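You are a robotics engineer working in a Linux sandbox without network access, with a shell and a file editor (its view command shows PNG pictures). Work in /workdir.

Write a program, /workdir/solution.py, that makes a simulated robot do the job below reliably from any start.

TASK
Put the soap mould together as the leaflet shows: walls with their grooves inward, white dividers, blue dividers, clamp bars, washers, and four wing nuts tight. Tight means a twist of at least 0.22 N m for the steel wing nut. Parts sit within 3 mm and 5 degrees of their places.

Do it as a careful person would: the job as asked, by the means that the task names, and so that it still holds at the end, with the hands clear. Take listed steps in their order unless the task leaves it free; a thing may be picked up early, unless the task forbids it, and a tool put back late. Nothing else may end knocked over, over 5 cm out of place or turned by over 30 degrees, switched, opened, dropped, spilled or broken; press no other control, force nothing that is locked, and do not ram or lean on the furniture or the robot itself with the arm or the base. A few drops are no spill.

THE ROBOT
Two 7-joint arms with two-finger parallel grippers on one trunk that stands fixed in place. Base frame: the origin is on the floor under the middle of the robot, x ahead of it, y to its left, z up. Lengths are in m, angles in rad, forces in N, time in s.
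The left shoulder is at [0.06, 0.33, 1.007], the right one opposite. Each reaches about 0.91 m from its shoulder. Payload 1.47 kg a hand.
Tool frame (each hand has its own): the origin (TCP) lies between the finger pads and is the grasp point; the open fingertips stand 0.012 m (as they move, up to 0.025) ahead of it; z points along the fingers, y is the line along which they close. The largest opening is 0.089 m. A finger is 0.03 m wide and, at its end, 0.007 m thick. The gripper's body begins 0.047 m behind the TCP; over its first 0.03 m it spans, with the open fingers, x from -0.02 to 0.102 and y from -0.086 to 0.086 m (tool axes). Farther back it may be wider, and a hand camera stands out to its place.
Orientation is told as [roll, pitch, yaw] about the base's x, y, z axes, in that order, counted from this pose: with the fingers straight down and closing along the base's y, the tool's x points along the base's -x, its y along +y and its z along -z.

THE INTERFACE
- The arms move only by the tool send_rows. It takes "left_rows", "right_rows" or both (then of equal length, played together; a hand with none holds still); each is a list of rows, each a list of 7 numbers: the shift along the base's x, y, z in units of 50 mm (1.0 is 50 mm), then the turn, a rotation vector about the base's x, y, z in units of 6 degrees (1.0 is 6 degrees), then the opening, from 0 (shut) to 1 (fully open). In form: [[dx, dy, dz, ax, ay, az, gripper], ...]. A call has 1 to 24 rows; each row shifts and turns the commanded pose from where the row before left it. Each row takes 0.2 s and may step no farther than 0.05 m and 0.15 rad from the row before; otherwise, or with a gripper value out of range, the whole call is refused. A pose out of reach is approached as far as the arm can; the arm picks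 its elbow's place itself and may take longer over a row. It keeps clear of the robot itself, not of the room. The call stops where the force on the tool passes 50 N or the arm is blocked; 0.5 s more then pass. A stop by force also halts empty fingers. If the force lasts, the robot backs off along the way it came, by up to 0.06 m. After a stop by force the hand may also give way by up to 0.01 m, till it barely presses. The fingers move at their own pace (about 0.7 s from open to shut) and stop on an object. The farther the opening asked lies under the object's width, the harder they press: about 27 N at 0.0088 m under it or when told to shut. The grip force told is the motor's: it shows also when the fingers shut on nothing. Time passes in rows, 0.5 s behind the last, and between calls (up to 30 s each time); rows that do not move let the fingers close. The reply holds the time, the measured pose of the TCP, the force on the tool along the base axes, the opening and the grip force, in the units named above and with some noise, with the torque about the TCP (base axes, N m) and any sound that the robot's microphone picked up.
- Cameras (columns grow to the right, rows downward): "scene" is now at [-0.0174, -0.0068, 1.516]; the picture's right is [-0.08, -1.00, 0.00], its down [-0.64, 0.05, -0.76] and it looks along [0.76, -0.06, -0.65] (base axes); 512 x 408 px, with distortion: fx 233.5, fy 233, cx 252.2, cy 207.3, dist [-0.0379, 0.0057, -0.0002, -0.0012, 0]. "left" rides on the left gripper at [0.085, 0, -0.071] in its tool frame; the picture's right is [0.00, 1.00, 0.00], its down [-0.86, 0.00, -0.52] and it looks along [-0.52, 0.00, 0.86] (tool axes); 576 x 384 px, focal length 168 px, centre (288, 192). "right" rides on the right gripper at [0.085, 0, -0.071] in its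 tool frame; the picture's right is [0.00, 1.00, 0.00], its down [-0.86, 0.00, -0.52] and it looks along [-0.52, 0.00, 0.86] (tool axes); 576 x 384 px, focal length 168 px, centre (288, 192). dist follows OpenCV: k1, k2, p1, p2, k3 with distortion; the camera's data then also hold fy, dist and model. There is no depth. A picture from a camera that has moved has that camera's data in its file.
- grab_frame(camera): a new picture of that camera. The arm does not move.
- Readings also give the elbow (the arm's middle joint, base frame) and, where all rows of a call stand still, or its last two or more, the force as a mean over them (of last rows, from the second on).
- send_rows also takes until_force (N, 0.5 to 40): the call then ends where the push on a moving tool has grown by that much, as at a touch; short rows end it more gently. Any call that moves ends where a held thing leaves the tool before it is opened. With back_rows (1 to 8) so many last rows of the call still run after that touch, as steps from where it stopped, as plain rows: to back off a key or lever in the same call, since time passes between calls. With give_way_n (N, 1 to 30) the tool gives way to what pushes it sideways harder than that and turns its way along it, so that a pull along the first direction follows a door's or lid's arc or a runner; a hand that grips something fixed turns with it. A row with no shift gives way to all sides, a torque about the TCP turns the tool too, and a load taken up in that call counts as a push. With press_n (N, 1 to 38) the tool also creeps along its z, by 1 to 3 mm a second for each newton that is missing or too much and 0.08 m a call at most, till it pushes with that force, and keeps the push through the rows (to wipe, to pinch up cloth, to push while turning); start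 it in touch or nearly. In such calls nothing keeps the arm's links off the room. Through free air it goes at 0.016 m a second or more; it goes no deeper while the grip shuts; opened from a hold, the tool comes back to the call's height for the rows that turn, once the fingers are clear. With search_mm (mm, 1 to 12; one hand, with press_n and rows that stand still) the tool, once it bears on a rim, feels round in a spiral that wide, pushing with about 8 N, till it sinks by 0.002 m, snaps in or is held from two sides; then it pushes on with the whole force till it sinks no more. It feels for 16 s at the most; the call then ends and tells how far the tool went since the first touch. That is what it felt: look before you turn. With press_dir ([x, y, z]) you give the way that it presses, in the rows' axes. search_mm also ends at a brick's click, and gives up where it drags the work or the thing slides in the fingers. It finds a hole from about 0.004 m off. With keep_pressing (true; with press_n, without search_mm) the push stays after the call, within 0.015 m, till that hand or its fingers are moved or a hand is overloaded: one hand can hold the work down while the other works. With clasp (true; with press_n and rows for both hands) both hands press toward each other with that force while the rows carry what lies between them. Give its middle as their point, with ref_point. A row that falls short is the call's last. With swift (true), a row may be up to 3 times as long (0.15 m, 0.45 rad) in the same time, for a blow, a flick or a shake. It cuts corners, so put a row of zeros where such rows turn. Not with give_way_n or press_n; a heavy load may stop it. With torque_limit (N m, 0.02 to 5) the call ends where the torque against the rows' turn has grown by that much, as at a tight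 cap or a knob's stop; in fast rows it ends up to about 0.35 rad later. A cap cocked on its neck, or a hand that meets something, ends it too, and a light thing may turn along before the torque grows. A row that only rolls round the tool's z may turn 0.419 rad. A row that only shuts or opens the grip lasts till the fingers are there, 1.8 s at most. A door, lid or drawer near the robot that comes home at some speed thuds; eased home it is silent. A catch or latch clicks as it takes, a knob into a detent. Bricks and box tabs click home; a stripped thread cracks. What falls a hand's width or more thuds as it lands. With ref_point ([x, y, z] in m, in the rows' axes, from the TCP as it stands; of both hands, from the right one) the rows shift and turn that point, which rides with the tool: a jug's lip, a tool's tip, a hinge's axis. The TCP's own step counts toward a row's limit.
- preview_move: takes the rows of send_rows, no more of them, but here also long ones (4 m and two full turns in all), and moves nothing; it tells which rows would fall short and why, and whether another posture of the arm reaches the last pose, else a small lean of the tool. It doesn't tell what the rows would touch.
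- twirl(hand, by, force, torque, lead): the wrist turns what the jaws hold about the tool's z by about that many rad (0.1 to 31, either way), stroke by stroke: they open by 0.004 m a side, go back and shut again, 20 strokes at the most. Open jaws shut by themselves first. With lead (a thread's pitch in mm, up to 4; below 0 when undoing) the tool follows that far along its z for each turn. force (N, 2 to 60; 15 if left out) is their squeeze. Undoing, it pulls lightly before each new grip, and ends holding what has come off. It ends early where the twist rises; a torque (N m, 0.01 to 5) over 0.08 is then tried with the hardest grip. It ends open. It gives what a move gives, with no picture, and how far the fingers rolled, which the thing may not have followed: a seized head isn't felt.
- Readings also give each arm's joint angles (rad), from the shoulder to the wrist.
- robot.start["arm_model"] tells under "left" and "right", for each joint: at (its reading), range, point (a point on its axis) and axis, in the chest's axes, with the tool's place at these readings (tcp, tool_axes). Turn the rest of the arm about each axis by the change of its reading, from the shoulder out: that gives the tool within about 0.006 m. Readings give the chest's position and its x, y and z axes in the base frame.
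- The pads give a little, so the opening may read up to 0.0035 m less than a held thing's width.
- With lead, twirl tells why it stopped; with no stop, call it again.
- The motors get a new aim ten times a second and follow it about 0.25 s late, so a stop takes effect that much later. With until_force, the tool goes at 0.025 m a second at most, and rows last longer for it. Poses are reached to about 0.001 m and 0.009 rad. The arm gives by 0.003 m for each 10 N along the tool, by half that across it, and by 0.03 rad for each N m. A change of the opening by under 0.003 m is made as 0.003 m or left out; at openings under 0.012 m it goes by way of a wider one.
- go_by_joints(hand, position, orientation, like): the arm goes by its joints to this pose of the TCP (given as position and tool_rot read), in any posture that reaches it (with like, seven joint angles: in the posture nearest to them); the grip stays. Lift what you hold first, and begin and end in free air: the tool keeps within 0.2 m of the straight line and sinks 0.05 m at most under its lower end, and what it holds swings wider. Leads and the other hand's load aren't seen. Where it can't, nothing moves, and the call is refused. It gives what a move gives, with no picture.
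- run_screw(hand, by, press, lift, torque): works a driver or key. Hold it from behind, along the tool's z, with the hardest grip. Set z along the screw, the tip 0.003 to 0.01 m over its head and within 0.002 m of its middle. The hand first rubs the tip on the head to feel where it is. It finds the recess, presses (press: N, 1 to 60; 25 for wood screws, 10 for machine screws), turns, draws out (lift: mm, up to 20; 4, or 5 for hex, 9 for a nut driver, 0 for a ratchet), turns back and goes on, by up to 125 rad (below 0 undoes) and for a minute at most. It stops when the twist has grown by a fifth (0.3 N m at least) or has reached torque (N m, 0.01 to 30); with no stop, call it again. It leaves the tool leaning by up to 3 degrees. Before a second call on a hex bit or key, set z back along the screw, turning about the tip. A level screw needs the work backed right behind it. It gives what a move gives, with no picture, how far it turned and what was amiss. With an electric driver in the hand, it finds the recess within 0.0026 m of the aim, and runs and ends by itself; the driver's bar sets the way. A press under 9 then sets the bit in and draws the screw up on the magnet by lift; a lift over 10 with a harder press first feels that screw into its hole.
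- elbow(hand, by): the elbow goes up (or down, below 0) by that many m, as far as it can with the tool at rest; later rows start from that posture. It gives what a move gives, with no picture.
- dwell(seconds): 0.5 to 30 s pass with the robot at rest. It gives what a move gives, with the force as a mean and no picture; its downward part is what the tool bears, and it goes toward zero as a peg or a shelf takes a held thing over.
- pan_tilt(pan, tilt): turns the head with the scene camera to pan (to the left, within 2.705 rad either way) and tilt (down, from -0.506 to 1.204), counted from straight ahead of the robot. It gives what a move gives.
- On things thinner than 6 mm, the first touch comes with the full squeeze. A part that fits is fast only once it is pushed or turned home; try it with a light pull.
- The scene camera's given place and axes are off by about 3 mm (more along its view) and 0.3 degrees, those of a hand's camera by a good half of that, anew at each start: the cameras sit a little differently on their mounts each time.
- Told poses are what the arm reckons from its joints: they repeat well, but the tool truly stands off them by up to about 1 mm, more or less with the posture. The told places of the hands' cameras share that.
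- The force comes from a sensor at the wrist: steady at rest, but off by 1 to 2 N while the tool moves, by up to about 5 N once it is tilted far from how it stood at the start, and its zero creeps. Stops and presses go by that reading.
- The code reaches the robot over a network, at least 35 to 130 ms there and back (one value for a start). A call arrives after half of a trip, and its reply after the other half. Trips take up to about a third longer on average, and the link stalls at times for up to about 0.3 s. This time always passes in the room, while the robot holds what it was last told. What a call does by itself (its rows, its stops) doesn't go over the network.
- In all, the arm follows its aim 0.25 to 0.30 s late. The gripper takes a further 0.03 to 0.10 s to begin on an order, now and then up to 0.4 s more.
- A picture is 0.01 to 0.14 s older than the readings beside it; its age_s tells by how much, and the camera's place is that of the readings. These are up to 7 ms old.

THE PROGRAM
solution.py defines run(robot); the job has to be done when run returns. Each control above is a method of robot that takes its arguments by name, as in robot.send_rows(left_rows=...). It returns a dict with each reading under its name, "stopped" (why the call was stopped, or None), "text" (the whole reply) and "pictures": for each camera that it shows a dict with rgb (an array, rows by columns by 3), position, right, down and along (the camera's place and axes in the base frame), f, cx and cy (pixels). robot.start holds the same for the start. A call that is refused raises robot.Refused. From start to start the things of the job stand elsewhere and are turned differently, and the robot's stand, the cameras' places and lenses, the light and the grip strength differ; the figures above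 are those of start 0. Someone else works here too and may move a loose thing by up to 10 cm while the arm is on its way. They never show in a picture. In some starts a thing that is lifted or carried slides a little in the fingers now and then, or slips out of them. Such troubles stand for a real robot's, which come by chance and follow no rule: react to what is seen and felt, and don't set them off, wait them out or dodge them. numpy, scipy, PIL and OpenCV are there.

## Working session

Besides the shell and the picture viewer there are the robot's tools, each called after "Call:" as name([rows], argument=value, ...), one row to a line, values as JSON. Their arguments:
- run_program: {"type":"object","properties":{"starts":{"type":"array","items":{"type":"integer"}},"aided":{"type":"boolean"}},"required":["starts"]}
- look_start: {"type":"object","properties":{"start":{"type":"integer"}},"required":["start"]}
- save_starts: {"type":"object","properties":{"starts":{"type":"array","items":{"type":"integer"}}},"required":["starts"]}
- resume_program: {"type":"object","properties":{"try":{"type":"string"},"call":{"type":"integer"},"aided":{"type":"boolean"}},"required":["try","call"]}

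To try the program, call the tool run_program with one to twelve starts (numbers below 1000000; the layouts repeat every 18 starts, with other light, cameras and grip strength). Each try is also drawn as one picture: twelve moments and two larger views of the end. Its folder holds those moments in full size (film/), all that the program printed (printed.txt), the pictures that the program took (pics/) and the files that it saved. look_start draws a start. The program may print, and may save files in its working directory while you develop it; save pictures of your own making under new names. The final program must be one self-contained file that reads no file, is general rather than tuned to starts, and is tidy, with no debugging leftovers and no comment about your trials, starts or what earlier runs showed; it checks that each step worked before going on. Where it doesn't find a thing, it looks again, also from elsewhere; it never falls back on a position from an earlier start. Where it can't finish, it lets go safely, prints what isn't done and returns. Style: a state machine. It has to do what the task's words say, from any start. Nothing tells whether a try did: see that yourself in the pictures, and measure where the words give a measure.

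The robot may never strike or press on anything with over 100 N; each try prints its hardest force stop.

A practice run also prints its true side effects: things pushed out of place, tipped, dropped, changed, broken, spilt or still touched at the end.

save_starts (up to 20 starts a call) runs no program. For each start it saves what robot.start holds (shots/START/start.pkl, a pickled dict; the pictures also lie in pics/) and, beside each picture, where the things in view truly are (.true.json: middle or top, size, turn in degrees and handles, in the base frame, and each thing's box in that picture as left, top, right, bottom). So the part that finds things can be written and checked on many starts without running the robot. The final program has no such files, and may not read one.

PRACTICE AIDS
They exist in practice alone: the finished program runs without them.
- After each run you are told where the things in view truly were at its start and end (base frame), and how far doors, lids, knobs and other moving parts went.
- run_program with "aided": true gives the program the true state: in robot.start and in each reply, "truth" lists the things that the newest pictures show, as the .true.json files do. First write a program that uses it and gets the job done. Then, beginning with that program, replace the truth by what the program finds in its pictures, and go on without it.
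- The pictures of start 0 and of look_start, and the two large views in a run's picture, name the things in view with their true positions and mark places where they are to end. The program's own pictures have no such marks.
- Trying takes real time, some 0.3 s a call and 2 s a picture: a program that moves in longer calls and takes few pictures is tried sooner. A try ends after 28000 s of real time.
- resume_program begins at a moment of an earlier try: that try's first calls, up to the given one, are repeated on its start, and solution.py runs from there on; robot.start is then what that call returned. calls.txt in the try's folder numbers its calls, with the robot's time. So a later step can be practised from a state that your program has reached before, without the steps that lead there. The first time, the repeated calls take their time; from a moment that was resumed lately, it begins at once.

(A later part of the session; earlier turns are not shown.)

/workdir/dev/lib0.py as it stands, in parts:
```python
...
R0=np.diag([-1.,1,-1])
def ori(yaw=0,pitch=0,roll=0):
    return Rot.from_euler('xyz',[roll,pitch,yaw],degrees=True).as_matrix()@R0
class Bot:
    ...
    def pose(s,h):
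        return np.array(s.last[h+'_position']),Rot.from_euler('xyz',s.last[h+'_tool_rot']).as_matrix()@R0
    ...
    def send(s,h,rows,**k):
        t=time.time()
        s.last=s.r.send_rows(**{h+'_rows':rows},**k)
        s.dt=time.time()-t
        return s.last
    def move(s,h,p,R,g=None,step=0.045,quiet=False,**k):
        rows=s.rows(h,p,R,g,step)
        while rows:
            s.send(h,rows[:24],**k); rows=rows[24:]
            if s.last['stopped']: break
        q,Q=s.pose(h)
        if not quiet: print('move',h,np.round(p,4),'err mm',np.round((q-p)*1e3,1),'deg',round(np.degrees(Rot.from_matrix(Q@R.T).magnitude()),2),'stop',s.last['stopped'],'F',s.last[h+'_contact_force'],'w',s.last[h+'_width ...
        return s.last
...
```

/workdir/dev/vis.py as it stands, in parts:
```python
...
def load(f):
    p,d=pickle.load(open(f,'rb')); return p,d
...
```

View /workdir/tmp/a.png

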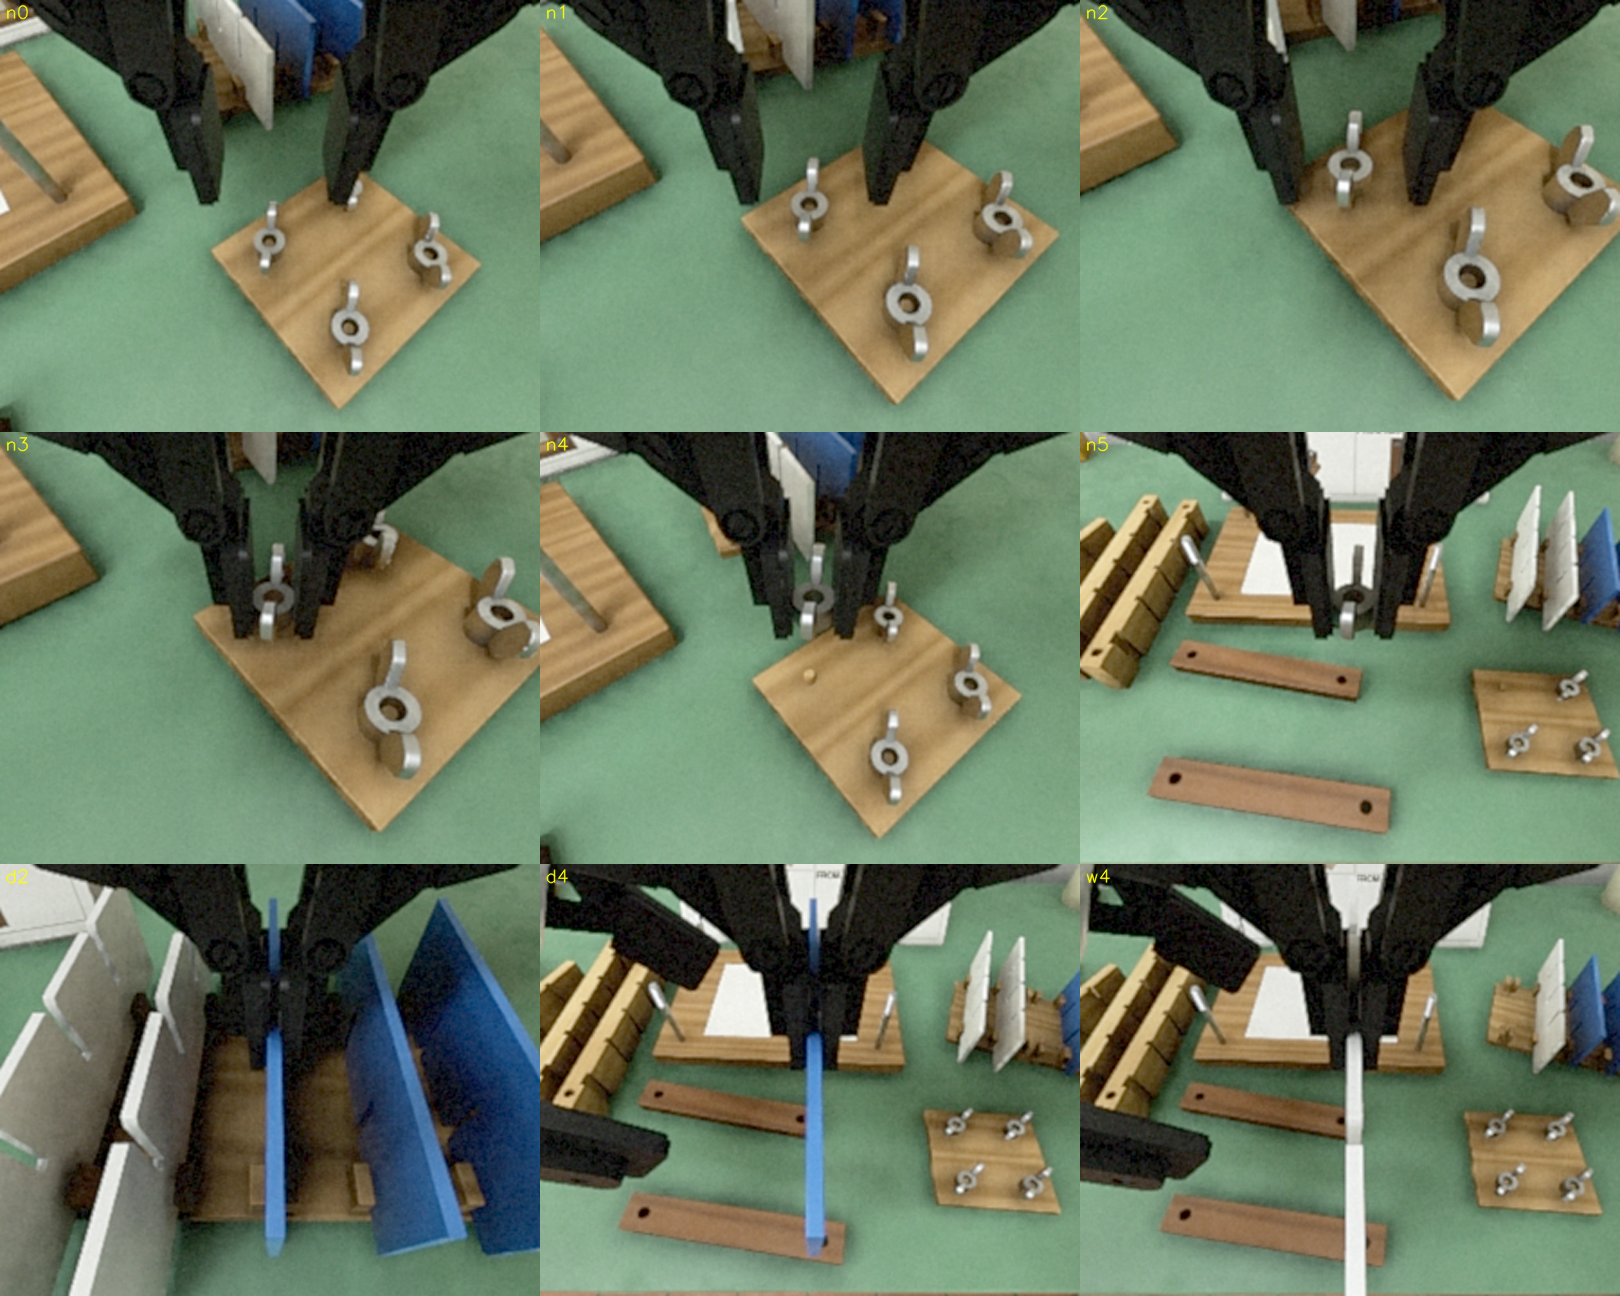

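View /workdir/tmp/b.png

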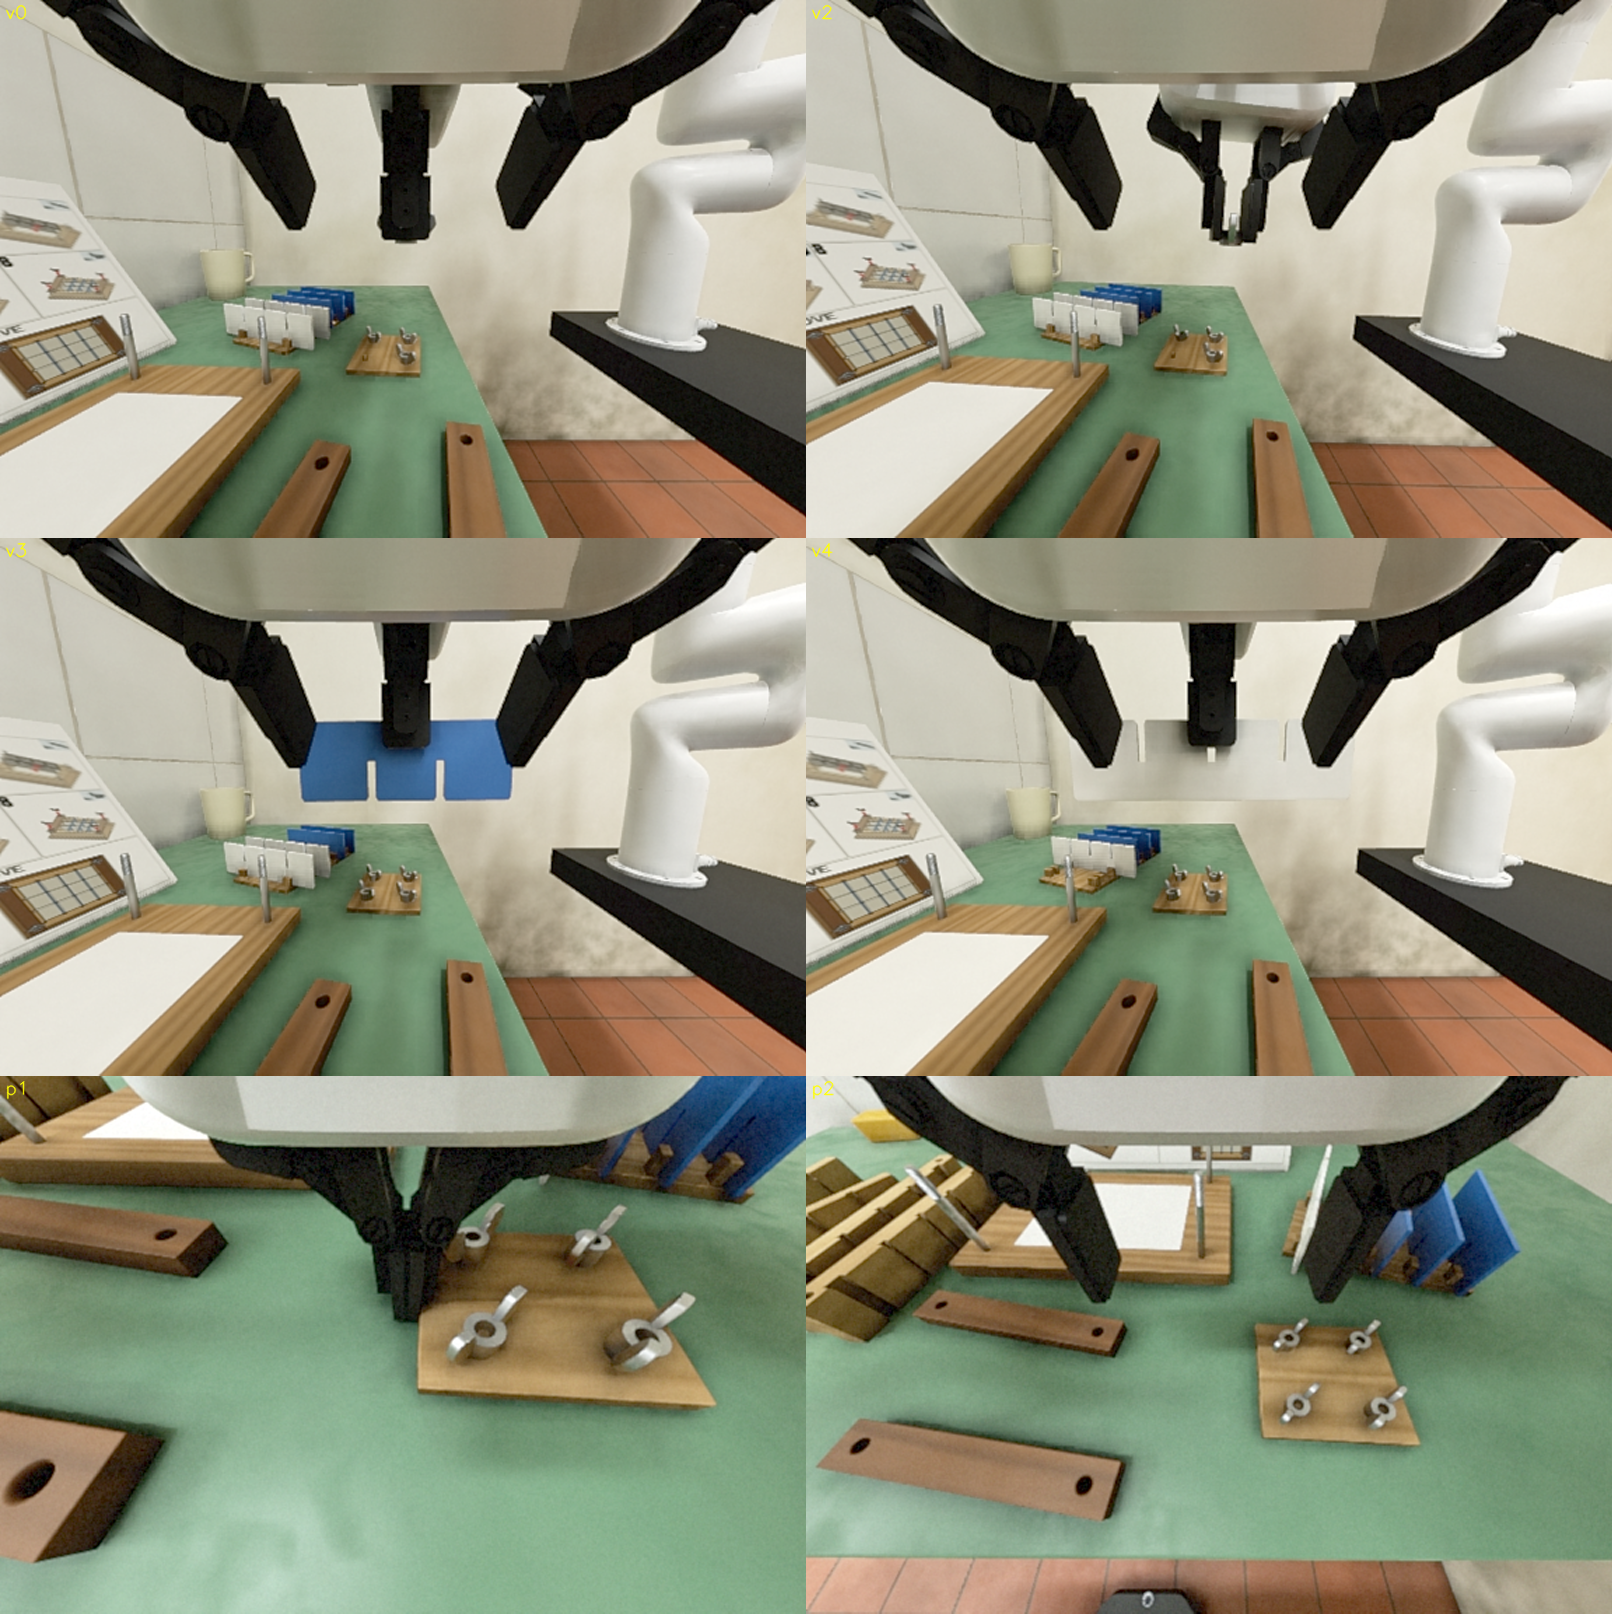

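```bash
cd /workdir; cat > dev/e4.py <<'E'
def run(robot):
    b=Bot(robot); h='right'
    b.move('left',[0.45,0.4,0.95],ori())
    cp,cR=b.pose(h); cmd=[cp,cR]
    def go(p,R,tag,step=0.045,**k):
        d=np.array(p)-cmd[0]; w=Rot.from_matrix(R@cmd[1].T).as_rotvec()
        n=int(max(1,np.ceil(np.linalg.norm(d)/step),np.ceil(np.linalg.norm(w)/0.14)))
        b.send(h,[[*map(float,d/n/0.05),*map(float,w/n/np.radians(6)),0.3]]*n,**k)
        cmd[0]=np.array(p,float); cmd[1]=R
        rep(tag)
    def rep(tag):
        q,Q=b.pose(h)
        print(f'{tag:12s}',b.last['time'],'res mm',np.round((q-cmd[0])*1e3,1),'deg',np.round(np.degrees(Rot.from_matrix(Q@cmd[1].T).as_rotvec()),2),b.last['stopped'])
    def still(tag='still'):
        b.send(h,[[0,0,0,0,0,0,0.3]]); rep(tag)
    rng=np.random.default_rng(0)
    for i in range(4):
        p=np.array([0.55,-0.08,0.95])+rng.uniform(-1,1,3)*[0.04,0.1,0.01]; R=ori(rng.uniform(-120,-30))
        go(p,R,'far'); still(); still()
        for k in range(3):
            p=p-[0,0,0.01]; go(p,R,'down10'); 
        for k in range(2):
            p=p-[0,0,0.01]; go(p,R,'down10 uf',step=0.002,until_force=5)
        still()
        for k in range(3):
            go(p+[0,0,0.03],R,'up30'); go(p,R,'back'); 
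        still()
        for k in range(2):
            go(p+[0.0045,0.0045,0],R,'side'); go(p,R,'back')
        for k in range(2):
            b.last=robot.go_by_joints(hand=h,position=[float(x) for x in p],orientation=[float(x) for x in Rot.from_matrix(R@R0).as_euler('xyz')]); rep('joints'); still()
            go(p+[0,0,0.0001],R,'tiny')
        print()
    # fast roll about the tool axis
    go([0.55,-0.1,0.95],ori(20),'far')
    for k in range(2):
        for sg in (-1,1):
            b.send(h,[[0,0,0,0,0,sg*3.75,0.3]]*12); cmd[1]=Rot.from_euler('z',sg*270,degrees=True).as_matrix()@cmd[1]; rep('roll270'); print(b.last['text'].split('right_joint')[1].split('chest')[0]); still()
E
cat dev/lib0.py dev/e4.py > solution.py
```

```text
(no output)
```

Call:
run_program(starts=[1])

```text
start 1: the program ran to its end; ended at 125 s after 114 calls; force stops 0; side effects: none; picture: runs/005_start1/film.png
truly, at the start (base frame, m): mould base middle [0.755, -0.035, 0.789], turned -100.0 degrees; long mould wall middle [0.738, 0.165, 0.762], turned 178.0 degrees; short mould wall middle [0.687, 0.272, 0.762], turned -175.0 degrees; clamp bar middle [0.52, -0.001, 0.747], turned -82.0 degrees; long mould wall middle [0.73, 0.217, 0.762], turned 176.0 degrees; short mould wall middle [0.866, 0.318, 0.762], turned 160.0 degrees; clamp bar middle [0.593, 0.003, 0.747], turned -90.0 degrees; long white divider middle [0.789, -0.307, 0.775], turned -35.0 degrees; long white divider middle [0.766, -0.339, 0.775], turned -35.0 degrees; short blue divider middle [0.743, -0.372, 0.775], turned -35.0 degrees; short blue divider middle [0.72, -0.405, 0.775], turned -35.0 degrees; short blue divider middle [0.697, -0.437, 0.775], turned -35.0 degrees; thick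 washer middle [0.495, 0.332, 0.752], turned -94.0 degrees; thick washer middle [0.553, 0.328, 0.752], turned -94.0 degrees; thick washer middle [0.491, 0.272, 0.752], turned -94.0 degrees; thick washer middle [0.549, 0.268, 0.752], turned -94.0 degrees
truly, at the end (base frame, m): mould base middle [0.755, -0.035, 0.789], turned -100.0 degrees; long mould wall middle [0.738, 0.165, 0.762], turned 178.0 degrees; short mould wall middle [0.687, 0.272, 0.762], turned -175.0 degrees; clamp bar middle [0.52, -0.001, 0.747], turned -82.0 degrees; long mould wall middle [0.73, 0.217, 0.762], turned 176.0 degrees; short mould wall middle [0.866, 0.318, 0.762], turned 160.0 degrees; clamp bar middle [0.593, 0.003, 0.747], turned -90.0 degrees; long white divider middle [0.789, -0.307, 0.775], turned -35.0 degrees; long white divider middle [0.766, -0.339, 0.775], turned -35.0 degrees; short blue divider middle [0.743, -0.372, 0.775], turned -35.0 degrees; short blue divider middle [0.72, -0.405, 0.775], turned -35.0 degrees; short blue divider middle [0.697, -0.437, 0.775], turned -35.0 degrees; thick washer middle [0.495, 0.332, 0.752], turned -94.0 degrees; thick washer middle [0.553, 0.328, 0.752], turned -94.0 degrees; thick washer middle [0.491, 0.272, 0.752], turned -94.0 degrees; thick washer middle [0.549, 0.268, 0.752], turned -94.0 degrees
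ne
up30         91.7 res mm [-0.2 -0.3 -0.8] deg [ 0.22  0.18 -0.09] None
back         92.6 res mm [ 0.3 -0.6 -0.7] deg [ 0.03  0.11 -0.2 ] None
up30         93.4 res mm [ 0.  -0.3 -0.6] deg [ 0.08 -0.14 -0.09] None
back         94.3 res mm [ 0.2 -0.9 -0.5] deg [ 0.   0.  -0.2] None
up30         95.1 res mm [-0.6  0.3 -0.9] deg [ 0.    0.   -0.09] None
back         95.9 res mm [-0.1 -0.1 -0.7] deg [ 0.   0.  -0.2] None
still        96.8 res mm [-0.3 -0.  -0.5] deg [ 0.    0.   -0.09] None
side         97.6 res mm [-0.2 -0.1 -1. ] deg [ 0.   0.  -0.2] None
back         98.5 res mm [ 0.   0.2 -1. ] deg [ 0.    0.   -0.14] None
side         99.3 res mm [ 0.  -0.7 -0.9] deg [ 0.   0.  -0.2] None
back         100.2 res mm [-0.9  0.4 -1.4] deg [ 0.    0.   -0.09] None
joints       101.1 res mm [-0.5  0.4  0. ] deg [ 0.    0.   -0.09] None
still        101.9 res mm [-0.5  0.3 -0.1] deg [ 0.    0.   -0.09] None
tiny         102.7 res mm [-0.5  0.3 -0.2] deg [ 0.    0.   -0.09] None
joints       103.6 res mm [-0.7  0.6 -0.2] deg [ 0.    0.   -0.09] None
still        104.5 res mm [-0.6  0.3 -0.1] deg [ 0.    0.   -0.09] None
tiny         105.3 res mm [-0.6  0.3 -0.2] deg [ 0.    0.   -0.09] None

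far          109.2 res mm [-0.3  0.7 -1. ] deg [-0.01 -0.13 -0.12] None
roll270      112.2 res mm [-0.4 -0.1 -0.8] deg [ 0.15 -0.07 -0.11] None
 angles: [0.902, 0.283, -0.522, 1.778, 0.157, 1.119, 1.553]
right_elbow: [0.1581, -0.2481, 1.2759]
right joints allow a turn about the tool's z of: [1.571, -4.712]

still        113.0 res mm [-0.2 -0.2 -1. ] deg [ 0.15 -0.07  0.01] None
roll270      116.1 res mm [-0.2  0.7 -0.2] deg [0.   0.   0.23] None
 angles: [0.482, 0.251, -0.045, 1.777, 0.014, 1.115, -3.063]
right_elbow: [0.1711, -0.2751, 1.278]
right joints allow a turn about the tool's z of: [6.283, 0.0]

still        116.9 res mm [-0.1  0.3 -0.3] deg [ 0.    0.   -0.12] None
roll270      120.0 res mm [ 0.   0.2 -0.5] deg [ 0.2  -0.23 -0.39] None
 angles: [0.937, 0.286, -0.56, 1.78, 0.169, 1.117, 1.55]
right_elbow: [0.157, -0.2449, 1.2749]
right joints allow a turn about the tool's z of: [1.571, -4.712]

still        120.8 res mm [ 0.   0.5 -0.5] deg [ 0.21 -0.23 -0.11] None
roll270      123.8 res mm [-0.7  0.2 -0.5] deg [ 0.04 -0.11  0.11] None
 angles: [0.454, 0.248, -0.014, 1.78, 0.003, 1.11, -3.054]
right_elbow: [0.1711, -0.2771, 1.2781]
right joints allow a turn about the tool's z of: [6.283, 0.0]

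still        124.7 res mm [-0.7  0.2 -0.4] deg [ 0.04 -0.11 -0.18] None
```

```bash
cd /workdir; R=runs/005_start1; cut -c1-170 $R/printed.txt | head -80
```

```text
move left [0.45 0.4  0.95] err mm [-0.4 -0.2 -0.6] deg 0.16 stop None F [-0.2, -0.2, 0.2] w 0.0888 t 1.8 dt 0.88
far          5.8 res mm [ 0.2 -0.2 -0.7] deg [0.   0.   0.14] None
still        6.6 res mm [ 0.1 -0.3 -0.8] deg [-0.1   0.05  0.25] None
still        7.5 res mm [ 0.1 -0.3 -0.8] deg [-0.1   0.05  0.25] None
down10       8.3 res mm [ 0.7 -0.1 -0.3] deg [-0.16 -0.05  0.25] None
down10       9.1 res mm [ 0.4 -0.5 -0.6] deg [-0.1   0.05  0.25] None
down10       10.0 res mm [ 0.6  0.  -0.4] deg [0.   0.   0.25] None
down10 uf    11.8 res mm [ 0.  -0.2 -1.4] deg [-0.1   0.05  0.25] None
down10 uf    13.7 res mm [ 0.3  0.1 -1.1] deg [-0.1   0.05  0.25] None
still        14.5 res mm [ 0.2  0.1 -0.9] deg [-0.1   0.05  0.25] None
up30         15.4 res mm [ 0.3  0.5 -0.5] deg [-0.05 -0.1   0.25] None
back         16.2 res mm [ 0.6 -0.7 -0.6] deg [-0.1   0.05  0.25] None
up30         17.1 res mm [ 0.7  0.  -0.3] deg [-0.05 -0.1   0.25] None
back         17.9 res mm [ 0.7  0.  -1. ] deg [-0.1   0.05  0.25] None
up30         18.7 res mm [ 0.   0.  -0.9] deg [-0.05 -0.1   0.25] None
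back         19.6 res mm [ 0.6 -0.7 -0.9] deg [-0.16 -0.05  0.08] None
still        20.4 res mm [ 0.1 -0.3 -1.3] deg [-0.1   0.05  0.2 ] None
side         21.2 res mm [ 0.   0.5 -1.2] deg [-0.1   0.05  0.2 ] None
back         22.1 res mm [ 0.3  0.  -1.3] deg [0.  0.  0.2] None
side         22.9 res mm [ 0.3 -0.2 -1.3] deg [-0.1   0.05  0.2 ] None
back         23.8 res mm [ 0.2  0.  -1.2] deg [-0.05 -0.1   0.2 ] None
joints       24.7 res mm [ 0.   0.  -0.1] deg [0.  0.  0.2] None
still        25.5 res mm [ 0.1 -0.2 -0.1] deg [-0.05 -0.1   0.2 ] None
tiny         26.4 res mm [ 0.1 -0.2 -0.2] deg [-0.05 -0.1   0.2 ] None
joints       27.3 res mm [ 0.   0.2 -0.4] deg [-0.1   0.05  0.2 ] None
still        28.1 res mm [ 0.1 -0.1 -0.2] deg [-0.1   0.05  0.2 ] None
tiny         28.9 res mm [ 0.2 -0.2 -0.2] deg [-0.1   0.05  0.2 ] None

far          31.2 res mm [ 0.7 -0.7  0.4] deg [-0.35 -0.11  0.03] None
still        32.0 res mm [ 0.4 -0.6  0.4] deg [-0.19 -0.13 -0.09] None
still        32.9 res mm [ 0.5 -0.6  0.4] deg [-0.19 -0.13 -0.09] None
down10       33.7 res mm [-0.3  0.   0.7] deg [-0.19 -0.13 -0.09] None
down10       34.5 res mm [ 0.  -0.4  0.5] deg [-0.19 -0.13 -0.2 ] None
down10       35.4 res mm [ 0.5 -0.2  0.1] deg [-0.19 -0.13 -0.03] None
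down10 uf    37.2 res mm [ 0.4 -0.2 -0. ] deg [-0.25 -0.04 -0.03] None
down10 uf    39.0 res mm [ 0.1  0.1 -0.6] deg [-0.19 -0.13 -0.03] None
still        39.9 res mm [ 0.2 -0.1 -0.4] deg [-0.19 -0.13 -0.03] None
up30         40.7 res mm [ 0.   0.4 -0.6] deg [-0.09 -0.07 -0.03] None
back         41.6 res mm [ 1.  -0.1  0.8] deg [ 0.19 -0.07 -0.14] None
up30         42.4 res mm [ 0.2 -0.5 -0.7] deg [ 0.16 -0.03 -0.03] None
back         43.4 res mm [-0.2 -0.3 -0.2] deg [ 0.    0.   -0.03] None
up30         44.4 res mm [0.1 0.4 0.4] deg [ 0.07 -0.09 -0.03] None
back         45.4 res mm [ 0.1  0.3 -0.5] deg [ 0.09  0.07 -0.03] None
still        46.2 res mm [ 0.1  0.4 -0.2] deg [ 0.16 -0.03 -0.03] None
side         47.0 res mm [ 0.2 -0.1  0.4] deg [ 0.07 -0.09 -0.03] None
back         48.1 res mm [-0.4  0.  -0.4] deg [ 0.16 -0.03 -0.03] None
side         48.9 res mm [ 0.4  0.4 -0.5] deg [ 0.16 -0.03 -0.03] None
back         49.8 res mm [ 0.4  0.2 -0.2] deg [ 0.07 -0.09 -0.03] None
joints       50.6 res mm [-0.4  0.3 -0.2] deg [ 0.07 -0.09 -0.03] None
still        51.5 res mm [-0.3  0.2 -0.1] deg [ 0.16 -0.03 -0.03] None
tiny         52.3 res mm [-0.3  0.2 -0.2] deg [ 0.07 -0.09 -0.03] None
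joints       53.1 res mm [-0.3  0.2 -0.2] deg [ 0.07 -0.09 -0.03] None
still        54.0 res mm [-0.3  0.2 -0.2] deg [ 0.07 -0.09 -0.03] None
tiny         54.8 res mm [-0.3  0.2 -0.2] deg [ 0.07 -0.09 -0.03] None

far          57.2 res mm [ 0.2 -0.1  0.3] deg [ 0.18  0.09 -0.17] None
still        58.1 res mm [ 0.2 -0.   0.2] deg [0.21 0.14 0.06] None
still        58.9 res mm [ 0.2 -0.   0.2] deg [0.21 0.14 0.06] None
down10       59.8 res mm [ 0.3  0.1 -0.3] deg [0.11 0.2  0.06] None
down10       60.6 res mm [-0.2  0.1  0.2] deg [0.21 0.14 0.06] None
down10       61.5 res mm [ 0.4 -0.2 -0.3] deg [0.14 0.25 0.06] None
down10 uf    63.3 res mm [-0.1  0.2 -0.4] deg [0.11 0.2  0.06] None
down10 uf    65.1 res mm [ 0.2  0.3 -0.7] deg [0.11 0.2  0.06] None
still        66.0 res mm [ 0.3  0.3 -0.3] deg [0.21 0.14 0.06] None
up30         66.8 res mm [-0.2 -0.5 -0.4] deg [0.21 0.14 0.06] None
back         67.7 res mm [ 0.6 -0.8  0.4] deg [0.21 0.14 0.06] None
up30         68.6 res mm [ 0.5 -0.4 -0.3] deg [0.21 0.14 0.06] None
back         69.5 res mm [0.3 0.6 0.4] deg [-0.06 -0.1  -0.05] None
up30         70.3 res mm [ 0.   0.4 -0.1] deg [-0.11 -0.2  -0.05] None
back         71.2 res mm [ 0.4 -1.1 -0.2] deg [-0.16 -0.04 -0.05] None
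still        72.0 res mm [ 0.3 -0.1 -0.7] deg [-0.06 -0.1  -0.05] None
side         72.8 res mm [-0.4 -0.2 -0.1] deg [-0.06 -0.1  -0.05] None
back         73.7 res mm [-0.8 -0.4 -0.7] deg [-0.06 -0.1  -0.05] None
side         74.5 res mm [-0.1 -0.3 -0.9] deg [-0.16 -0.04 -0.05] None
back         75.4 res mm [-0.1  0.2 -1. ] deg [-0.06 -0.1  -0.05] None
joints       76.3 res mm [0.  0.4 0.4] deg [-0.06 -0.1   0.06] None
still        77.1 res mm [0.2 0.1 0.2] deg [-0.06 -0.1  -0.05] None
tiny         78.0 res mm [0.2 0.1 0.1] deg [-0.06 -0.1  -0.05] None
joints       78.8 res mm [ 0.1  0.2 -0. ] deg [-0.16 -0.04  0.06] None
still        79.7 res mm [ 0.3 -0.   0.2] deg [-0.06 -0.1  -0.05] None
```

```bash
cd /workdir; python3 - <<'E'
import sys; sys.path.insert(0,'/workdir/dev')
from vis import *
from scipy.spatial.transform import Rotation as Rot
R0=np.diag([-1.,1,-1])
np.set_printoptions(precision=4,suppress=True,linewidth=200)
for s in range(8):
    d=pickle.load(open(f'shots/{s}/start.pkl','rb'))
    out=[]
    for h in('left','right'):
        p=d['pictures'][h]; R=Rot.from_euler('xyz',d[h+'_tool_rot']).as_matrix()@R0
        out+= [R.T@(p['position']-d[h+'_position']), R.T@p['along'],R.T@p['right']]
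    print(s,*out)
import glob
for f in sorted(glob.glob('runs/004_start0/[ndw]*.pkl'))[:8]:
    p,d=load(f); h='right'; R=Rot.from_euler('xyz',d[h+'_tool_rot']).as_matrix()@R0
    print(R.T@(p['position']-d[h+'_position']), R.T@p['along'],R.T@p['right'],p['age_s'])
ims=[]
for s in (0,3,7,14):
    im=cv2.imread(f'shots/{s}/pics/000_left.png')[200:384,20:556]
    im=(255*(im/255.)**0.5).astype(np.uint8)
    ims.append(cv2.resize(im,None,fx=1.5,fy=1.5,interpolation=cv2.INTER_CUBIC))
cv2.imwrite('tmp/a.png',np.vstack([np.hstack(ims[:2]),np.hstack(ims[2:])]))
E
```

```text
0 [ 0.0842  0.0004 -0.0702] [-0.516  -0.001   0.8566] [-0.0014  1.      0.0003] [ 0.0855  0.0001 -0.0707] [-0.5164 -0.0009  0.8564] [0.0003 1.     0.0011]
1 [ 0.0847  0.0005 -0.0704] [-0.5168 -0.0005  0.8561] [-0.0003  1.      0.0004] [ 0.0853 -0.0002 -0.0707] [-0.5159 -0.0004  0.8566] [0.0002 1.     0.0005]
2 [ 0.086  -0.0004 -0.0701] [-0.5171 -0.0003  0.8559] [-0.0002  1.      0.0003] [ 0.0848 -0.0004 -0.0706] [-0.5163 -0.0002  0.8564] [-0.0005  1.      0.    ]
3 [ 0.0859  0.0003 -0.0703] [-0.5168  0.0009  0.8561] [ 0.0018  1.     -0.    ] [ 0.0847 -0.0005 -0.0707] [-0.5168  0.0029  0.8561] [ 0.0021  1.     -0.0021]
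4 [ 0.0846  0.0006 -0.07  ] [-0.5168  0.0002  0.8561] [-0.0009  1.     -0.0008] [ 0.0855 -0.0002 -0.0708] [-0.5179  0.0013  0.8555] [-0.0009  1.     -0.0021]
5 [ 0.0856  0.0001 -0.07  ] [-0.5149 -0.0001  0.8573] [-0.0005  1.     -0.0003] [ 0.0849  0.0001 -0.0708] [-0.516  -0.0005  0.8566] [-0.0006  1.      0.0002]
6 [ 0.0854 -0.0006 -0.0704] [-0.5162  0.0005  0.8565] [-0.0007  1.     -0.001 ] [ 0.0848 -0.0001 -0.0705] [-0.5177  0.0016  0.8556] [ 0.0003  1.     -0.0016]
7 [ 0.0844  0.0005 -0.0703] [-0.5173  0.0004  0.8558] [-0.001  1.    -0.001] [ 0.0851  0.0001 -0.0712] [-0.517   0.0001  0.856 ] [0.0009 1.     0.0002]Traceback (most recent call last):
  File "<stdin>", line 15, in <module>
KeyError: 'right_tool_rot'
```

View /workdir/tmp/a.png

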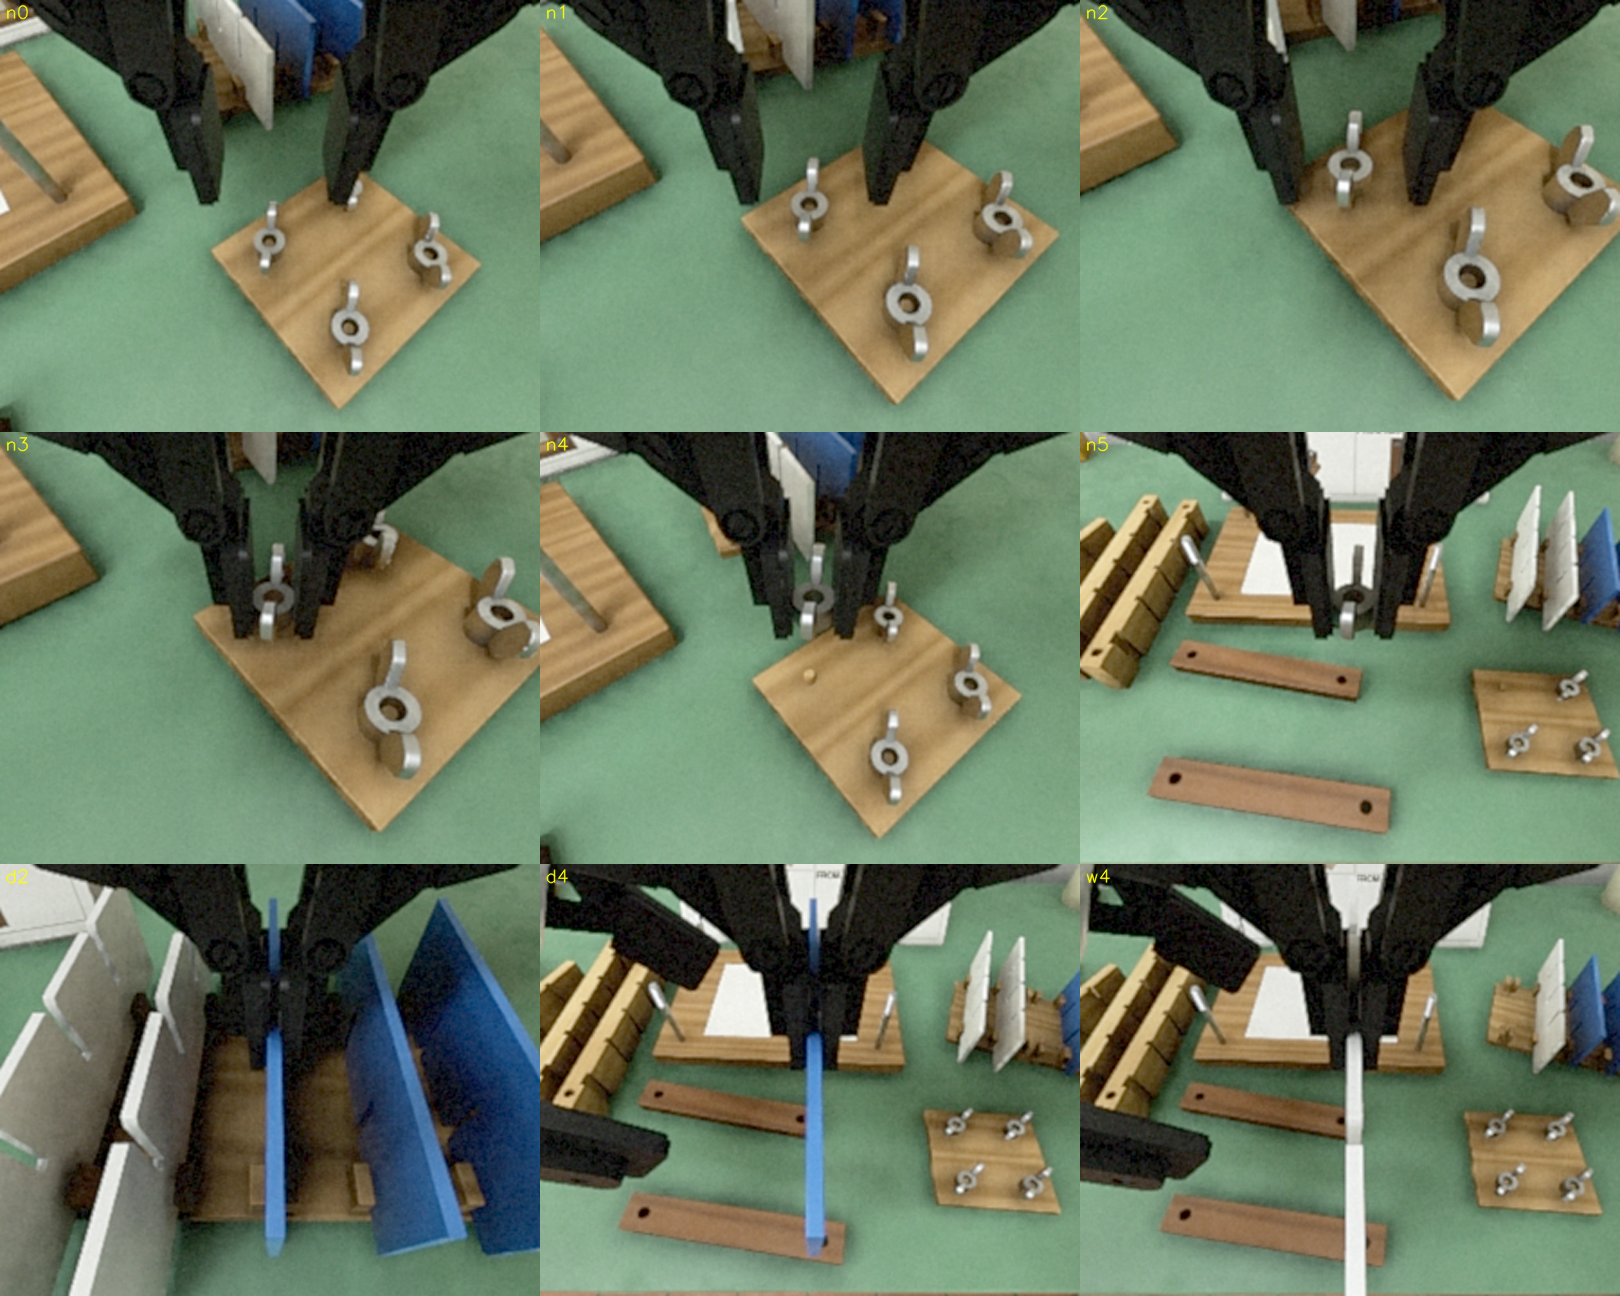

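```bash
mkdir -p /workdir/src; cd /workdir; cat > src/10_head.py <<'E'
import itertools

import cv2
import numpy as np
from scipy import ndimage
from scipy.spatial.transform import Rotation

MM = 0.001
DEG = np.pi / 180
UP = np.array([0.0, 0.0, 1.0])


class Trouble(Exception):
    """A step did not work; the state machine looks again and tries anew."""


def wrap(angle, period=2 * np.pi):
    return (angle + period / 2) % period - period / 2


def turn(vector):
    return Rotation.from_rotvec(np.asarray(vector, float)).as_matrix()


def frame(position, rotation=np.eye(3)):
    pose = np.eye(4)
    pose[:3, :3], pose[:3, 3] = rotation, position
    return pose


def flat(x, y, z, yaw=0.0):
    return frame((x, y, z), turn(UP * yaw))


def apply(pose, points):
    return np.asarray(points, float) @ pose[:3, :3].T + pose[:3, 3]


def inverse(pose):
    return frame(-pose[:3, :3].T @ pose[:3, 3], pose[:3, :3].T)


def heading(pose):
    return np.arctan2(pose[1, 0], pose[0, 0])


def rotation_between(start, end):
    return Rotation.from_matrix(end[:3, :3] @ start[:3, :3].T).as_rotvec()
E
cat > src/20_arm.py <<'E'


# --------------------------------------------------------------------------- arms

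POINTING_DOWN = np.diag([-1.0, 1.0, -1.0])
FULL_OPENING = 0.089
FINGERTIP = 0.025               # how far the nearly shut fingers stand ahead of the TCP
SHOULDER = {"left": np.array([0.06, 0.33, 1.007]), "right": np.array([0.06, -0.33, 1.007])}
WRIST_REACH = 0.649             # shoulder to wrist, stretched
WRIST_BACK, WRIST_ASIDE = 0.247, 0.076


def tool(position, yaw, lean=0.0):
    """A tool pose. The camera is on the side yaw + 180 degrees; lean raises that side."""
    return frame(position, turn(UP * yaw) @ turn((0, lean, 0)) @ POINTING_DOWN)


def tool_yaw(pose):
    return np.arctan2(-pose[0, 1], pose[1, 1])


class Link:
    """The robot and its newest readings."""

    def __init__(self, robot):
        self.robot = robot
        self.readings = robot.start

    def call(self, control, **arguments):
        try:
            reply = getattr(self.robot, control)(**arguments)
        except self.robot.Refused as refusal:
            raise Trouble(f"{control} was refused: {refusal}") from None
        if "left_position" in reply:
            self.readings = reply
        return reply


class Arm:
    """One arm, moved by absolute tool poses."""

    def __init__(self, link, side):
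        self.link, self.side = link, side
        self.aim = self.pose
        self.opening = self.width

    def reading(self, name):
        return self.link.readings[f"{self.side}_{name}"]

    @property
    def pose(self):
        rotation = Rotation.from_euler("xyz", self.reading("tool_rot")).as_matrix()
        return frame(self.reading("position"), rotation @ POINTING_DOWN)

    @property
    def position(self):
        return np.array(self.reading("position"))

    @property
    def width(self):
        return self.reading("width")

    @property
    def force(self):
        return np.array(self.reading("contact_force"))

    def spare_reach(self, pose):
        """How far the arm is from being stretched at this pose."""
        axis = pose[:3, 2]
        span = pose[:3, 3] - WRIST_BACK * axis - SHOULDER[self.side]
        along = span @ axis
        across = np.linalg.norm(span - along * axis) - WRIST_ASIDE
        return WRIST_REACH - np.hypot(along, across)

    def wrist_angle(self, pose):
        """The last joint's place at this pose, from 0 to 2 pi; both ends are out of its range."""
        span = pose[:3, 3] - WRIST_BACK * pose[:3, 2] - SHOULDER[self.side]
        return (tool_yaw(pose) - np.arctan2(span[1], span[0])) % (2 * np.pi)

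    def yaw_change(self, goal):
        """The turn to the goal's yaw that keeps the last joint within its range."""
        joint = self.reading("joint angles")[6]
        now = np.pi + (joint if self.side == "left" else -joint)
        rough = self.wrist_angle(goal) - now
        return rough + wrap(tool_yaw(goal) - tool_yaw(self.aim) - rough)

    def path(self, goal, step, swing=0.14, spin=None):
        """Poses from the present aim to the goal, a row apart."""
        spin = self.yaw_change(goal) if spin is None else spin
        shift = goal[:3, 3] - self.aim[:3, 3]
        tilt = Rotation.from_matrix(self.aim[:3, :3].T @ turn(-UP * spin) @ goal[:3, :3]).as_rotvec()
        count = int(np.ceil(max(1, np.linalg.norm(shift) / step, np.hypot(spin, np.linalg.norm(tilt)) / swing)))
        return [frame(self.aim[:3, 3] + shift * part, turn(UP * spin * part) @ self.aim[:3, :3] @ turn(tilt * part))
                for part in np.arange(1, count + 1) / count]

    def rows(self, poses):
        rows = []
        for before, after in zip([self.aim] + poses, poses):
            shift, rotation = after[:3, 3] - before[:3, 3], rotation_between(before, after)
            rows.append([*map(float, shift / 0.05), *map(float, rotation / (6 * DEG)),
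                         float(np.clip(self.opening / FULL_OPENING, 0, 1))])
        return rows

    def move(self, goal, step=0.04, swing=0.14, spin=None, **stops):
        """Go straight to a pose. Returns why the arm stopped early, or None."""
        return follow({self: self.path(goal, step, swing, spin)}, **stops)

    def shift(self, by, step=0.02, **stops):
        goal = frame(self.aim[:3, 3] + by, self.aim[:3, :3])
        return self.move(goal, step, spin=0.0, **stops)

    def grip(self, opening):
        self.opening = opening
        follow({self: [self.aim]})
        return self.width

    def anchor(self):
        """In free air the aim lies within half a servo step of the measured pose."""
        pose = self.pose
        offset = np.clip(self.aim[:3, 3] - pose[:3, 3], -0.6 * MM, 0.6 * MM)
        twist = np.clip(rotation_between(pose, self.aim), -0.005, 0.005)
        self.aim = frame(pose[:3, 3] + offset, turn(twist) @ pose[:3, :3])


def follow(paths, **stops):
    """Play the arms' paths together. Returns why they stopped early, or None."""
    length = max(map(len, paths.values()))
    paths = {arm: poses + poses[-1:] * (length - len(poses)) for arm, poses in paths.items()}
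    link = next(iter(paths)).link
    for first in range(0, length, 24):
        pieces = {arm: poses[first:first + 24] for arm, poses in paths.items()}
        reply = link.call("send_rows", **{f"{arm.side}_rows": arm.rows(poses) for arm, poses in pieces.items()}, **stops)
        stopped = reply["stopped"] or ("out of reach" if "out of reach" in reply["text"] else None)
        for arm, poses in pieces.items():
            arm.aim = poses[-1]
            if stopped:
                arm.aim = arm.pose
        if stopped:
            return stopped
    return None
E
cat > dev/c1.py <<'E'

import pickle
def run(robot):
    link=Link(robot); L=Arm(link,'left'); R=Arm(link,'right'); out=[]; log=open('log.txt','w')
    def snap(a,name):
        p=dict(link.call('grab_frame',camera=a.side)['pictures'][a.side]); p['rgb']=np.array(p['rgb'])
        out.append(dict(name=name,side=a.side,pic=p,pose=a.pose,width=a.width,joints=a.reading('joint angles')))
        print(name,a.side,np.round(a.position,4),a.reading('tool_rot'),a.reading('joint angles'),link.readings['time'],file=log)
    def cam(x,y,z,yaw,lean):
        T=tool((0,0,0),yaw*DEG,lean*DEG); T[:3,3]=np.array([x,y,z])-apply(T,(0.085,0,-0.071)); return T
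    def both(a,b):
        s=follow({L:L.path(a,0.045)+[a],R:R.path(b,0.045)+[b]})
        if s: print(s,file=log)
        L.anchor(); R.anchor()
    both(tool((0.42,0.30,1.03),0),tool((0.42,-0.30,1.03),0))
    both(cam(0.66,0.42,1.02,180,20),cam(0.66,-0.42,1.02,180,20)); snap(L,'s0'); snap(R,'s0')
    both(cam(0.76,0.30,1.02,180,25),cam(0.76,-0.30,1.02,180,25)); snap(L,'s1'); snap(R,'s1')
    both(cam(0.70,0.10,1.02,180,25),cam(0.80,-0.44,1.02,180,25)); snap(L,'s2'); snap(R,'s2')
    both(cam(0.80,0.40,1.02,180,25),cam(0.68,-0.14,1.02,180,25)); snap(L,'s3'); snap(R,'s3')
    if CALIB:
        both(tool((0.5,0.45,1.0),np.pi),tool((0.66,-0.08,0.89),np.pi))
        for a,o,p,az in ((R,L,(0.66,-0.08,0.89),23),(L,R,(0.66,0.02,0.89),-27)):
            for phi in (30,90,150,210,270,330):
                a.move(tool(p,(az+phi)*DEG)); a.move(a.aim); a.anchor(); snap(a,'c')
            for yaw,lean in ((180,30),(90,30 if a is L else 5),(270,30 if a is R else 5),(0,-15)):
                a.move(tool(p,yaw*DEG,lean*DEG)); a.move(a.aim); a.anchor(); snap(a,'c')
            a.move(tool((0.5,0.45 if a is L else -0.45,0.95),np.pi)); a.move(tool((0.55,0.52 if a is L else -0.52,0.82),np.pi)); snap(a,'f')
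    pickle.dump(out,open('views.pkl','wb'))
E
(cat src/10_head.py src/20_arm.py dev/c1.py; echo "CALIB=True") > solution.py
```

```text
(no output)
```

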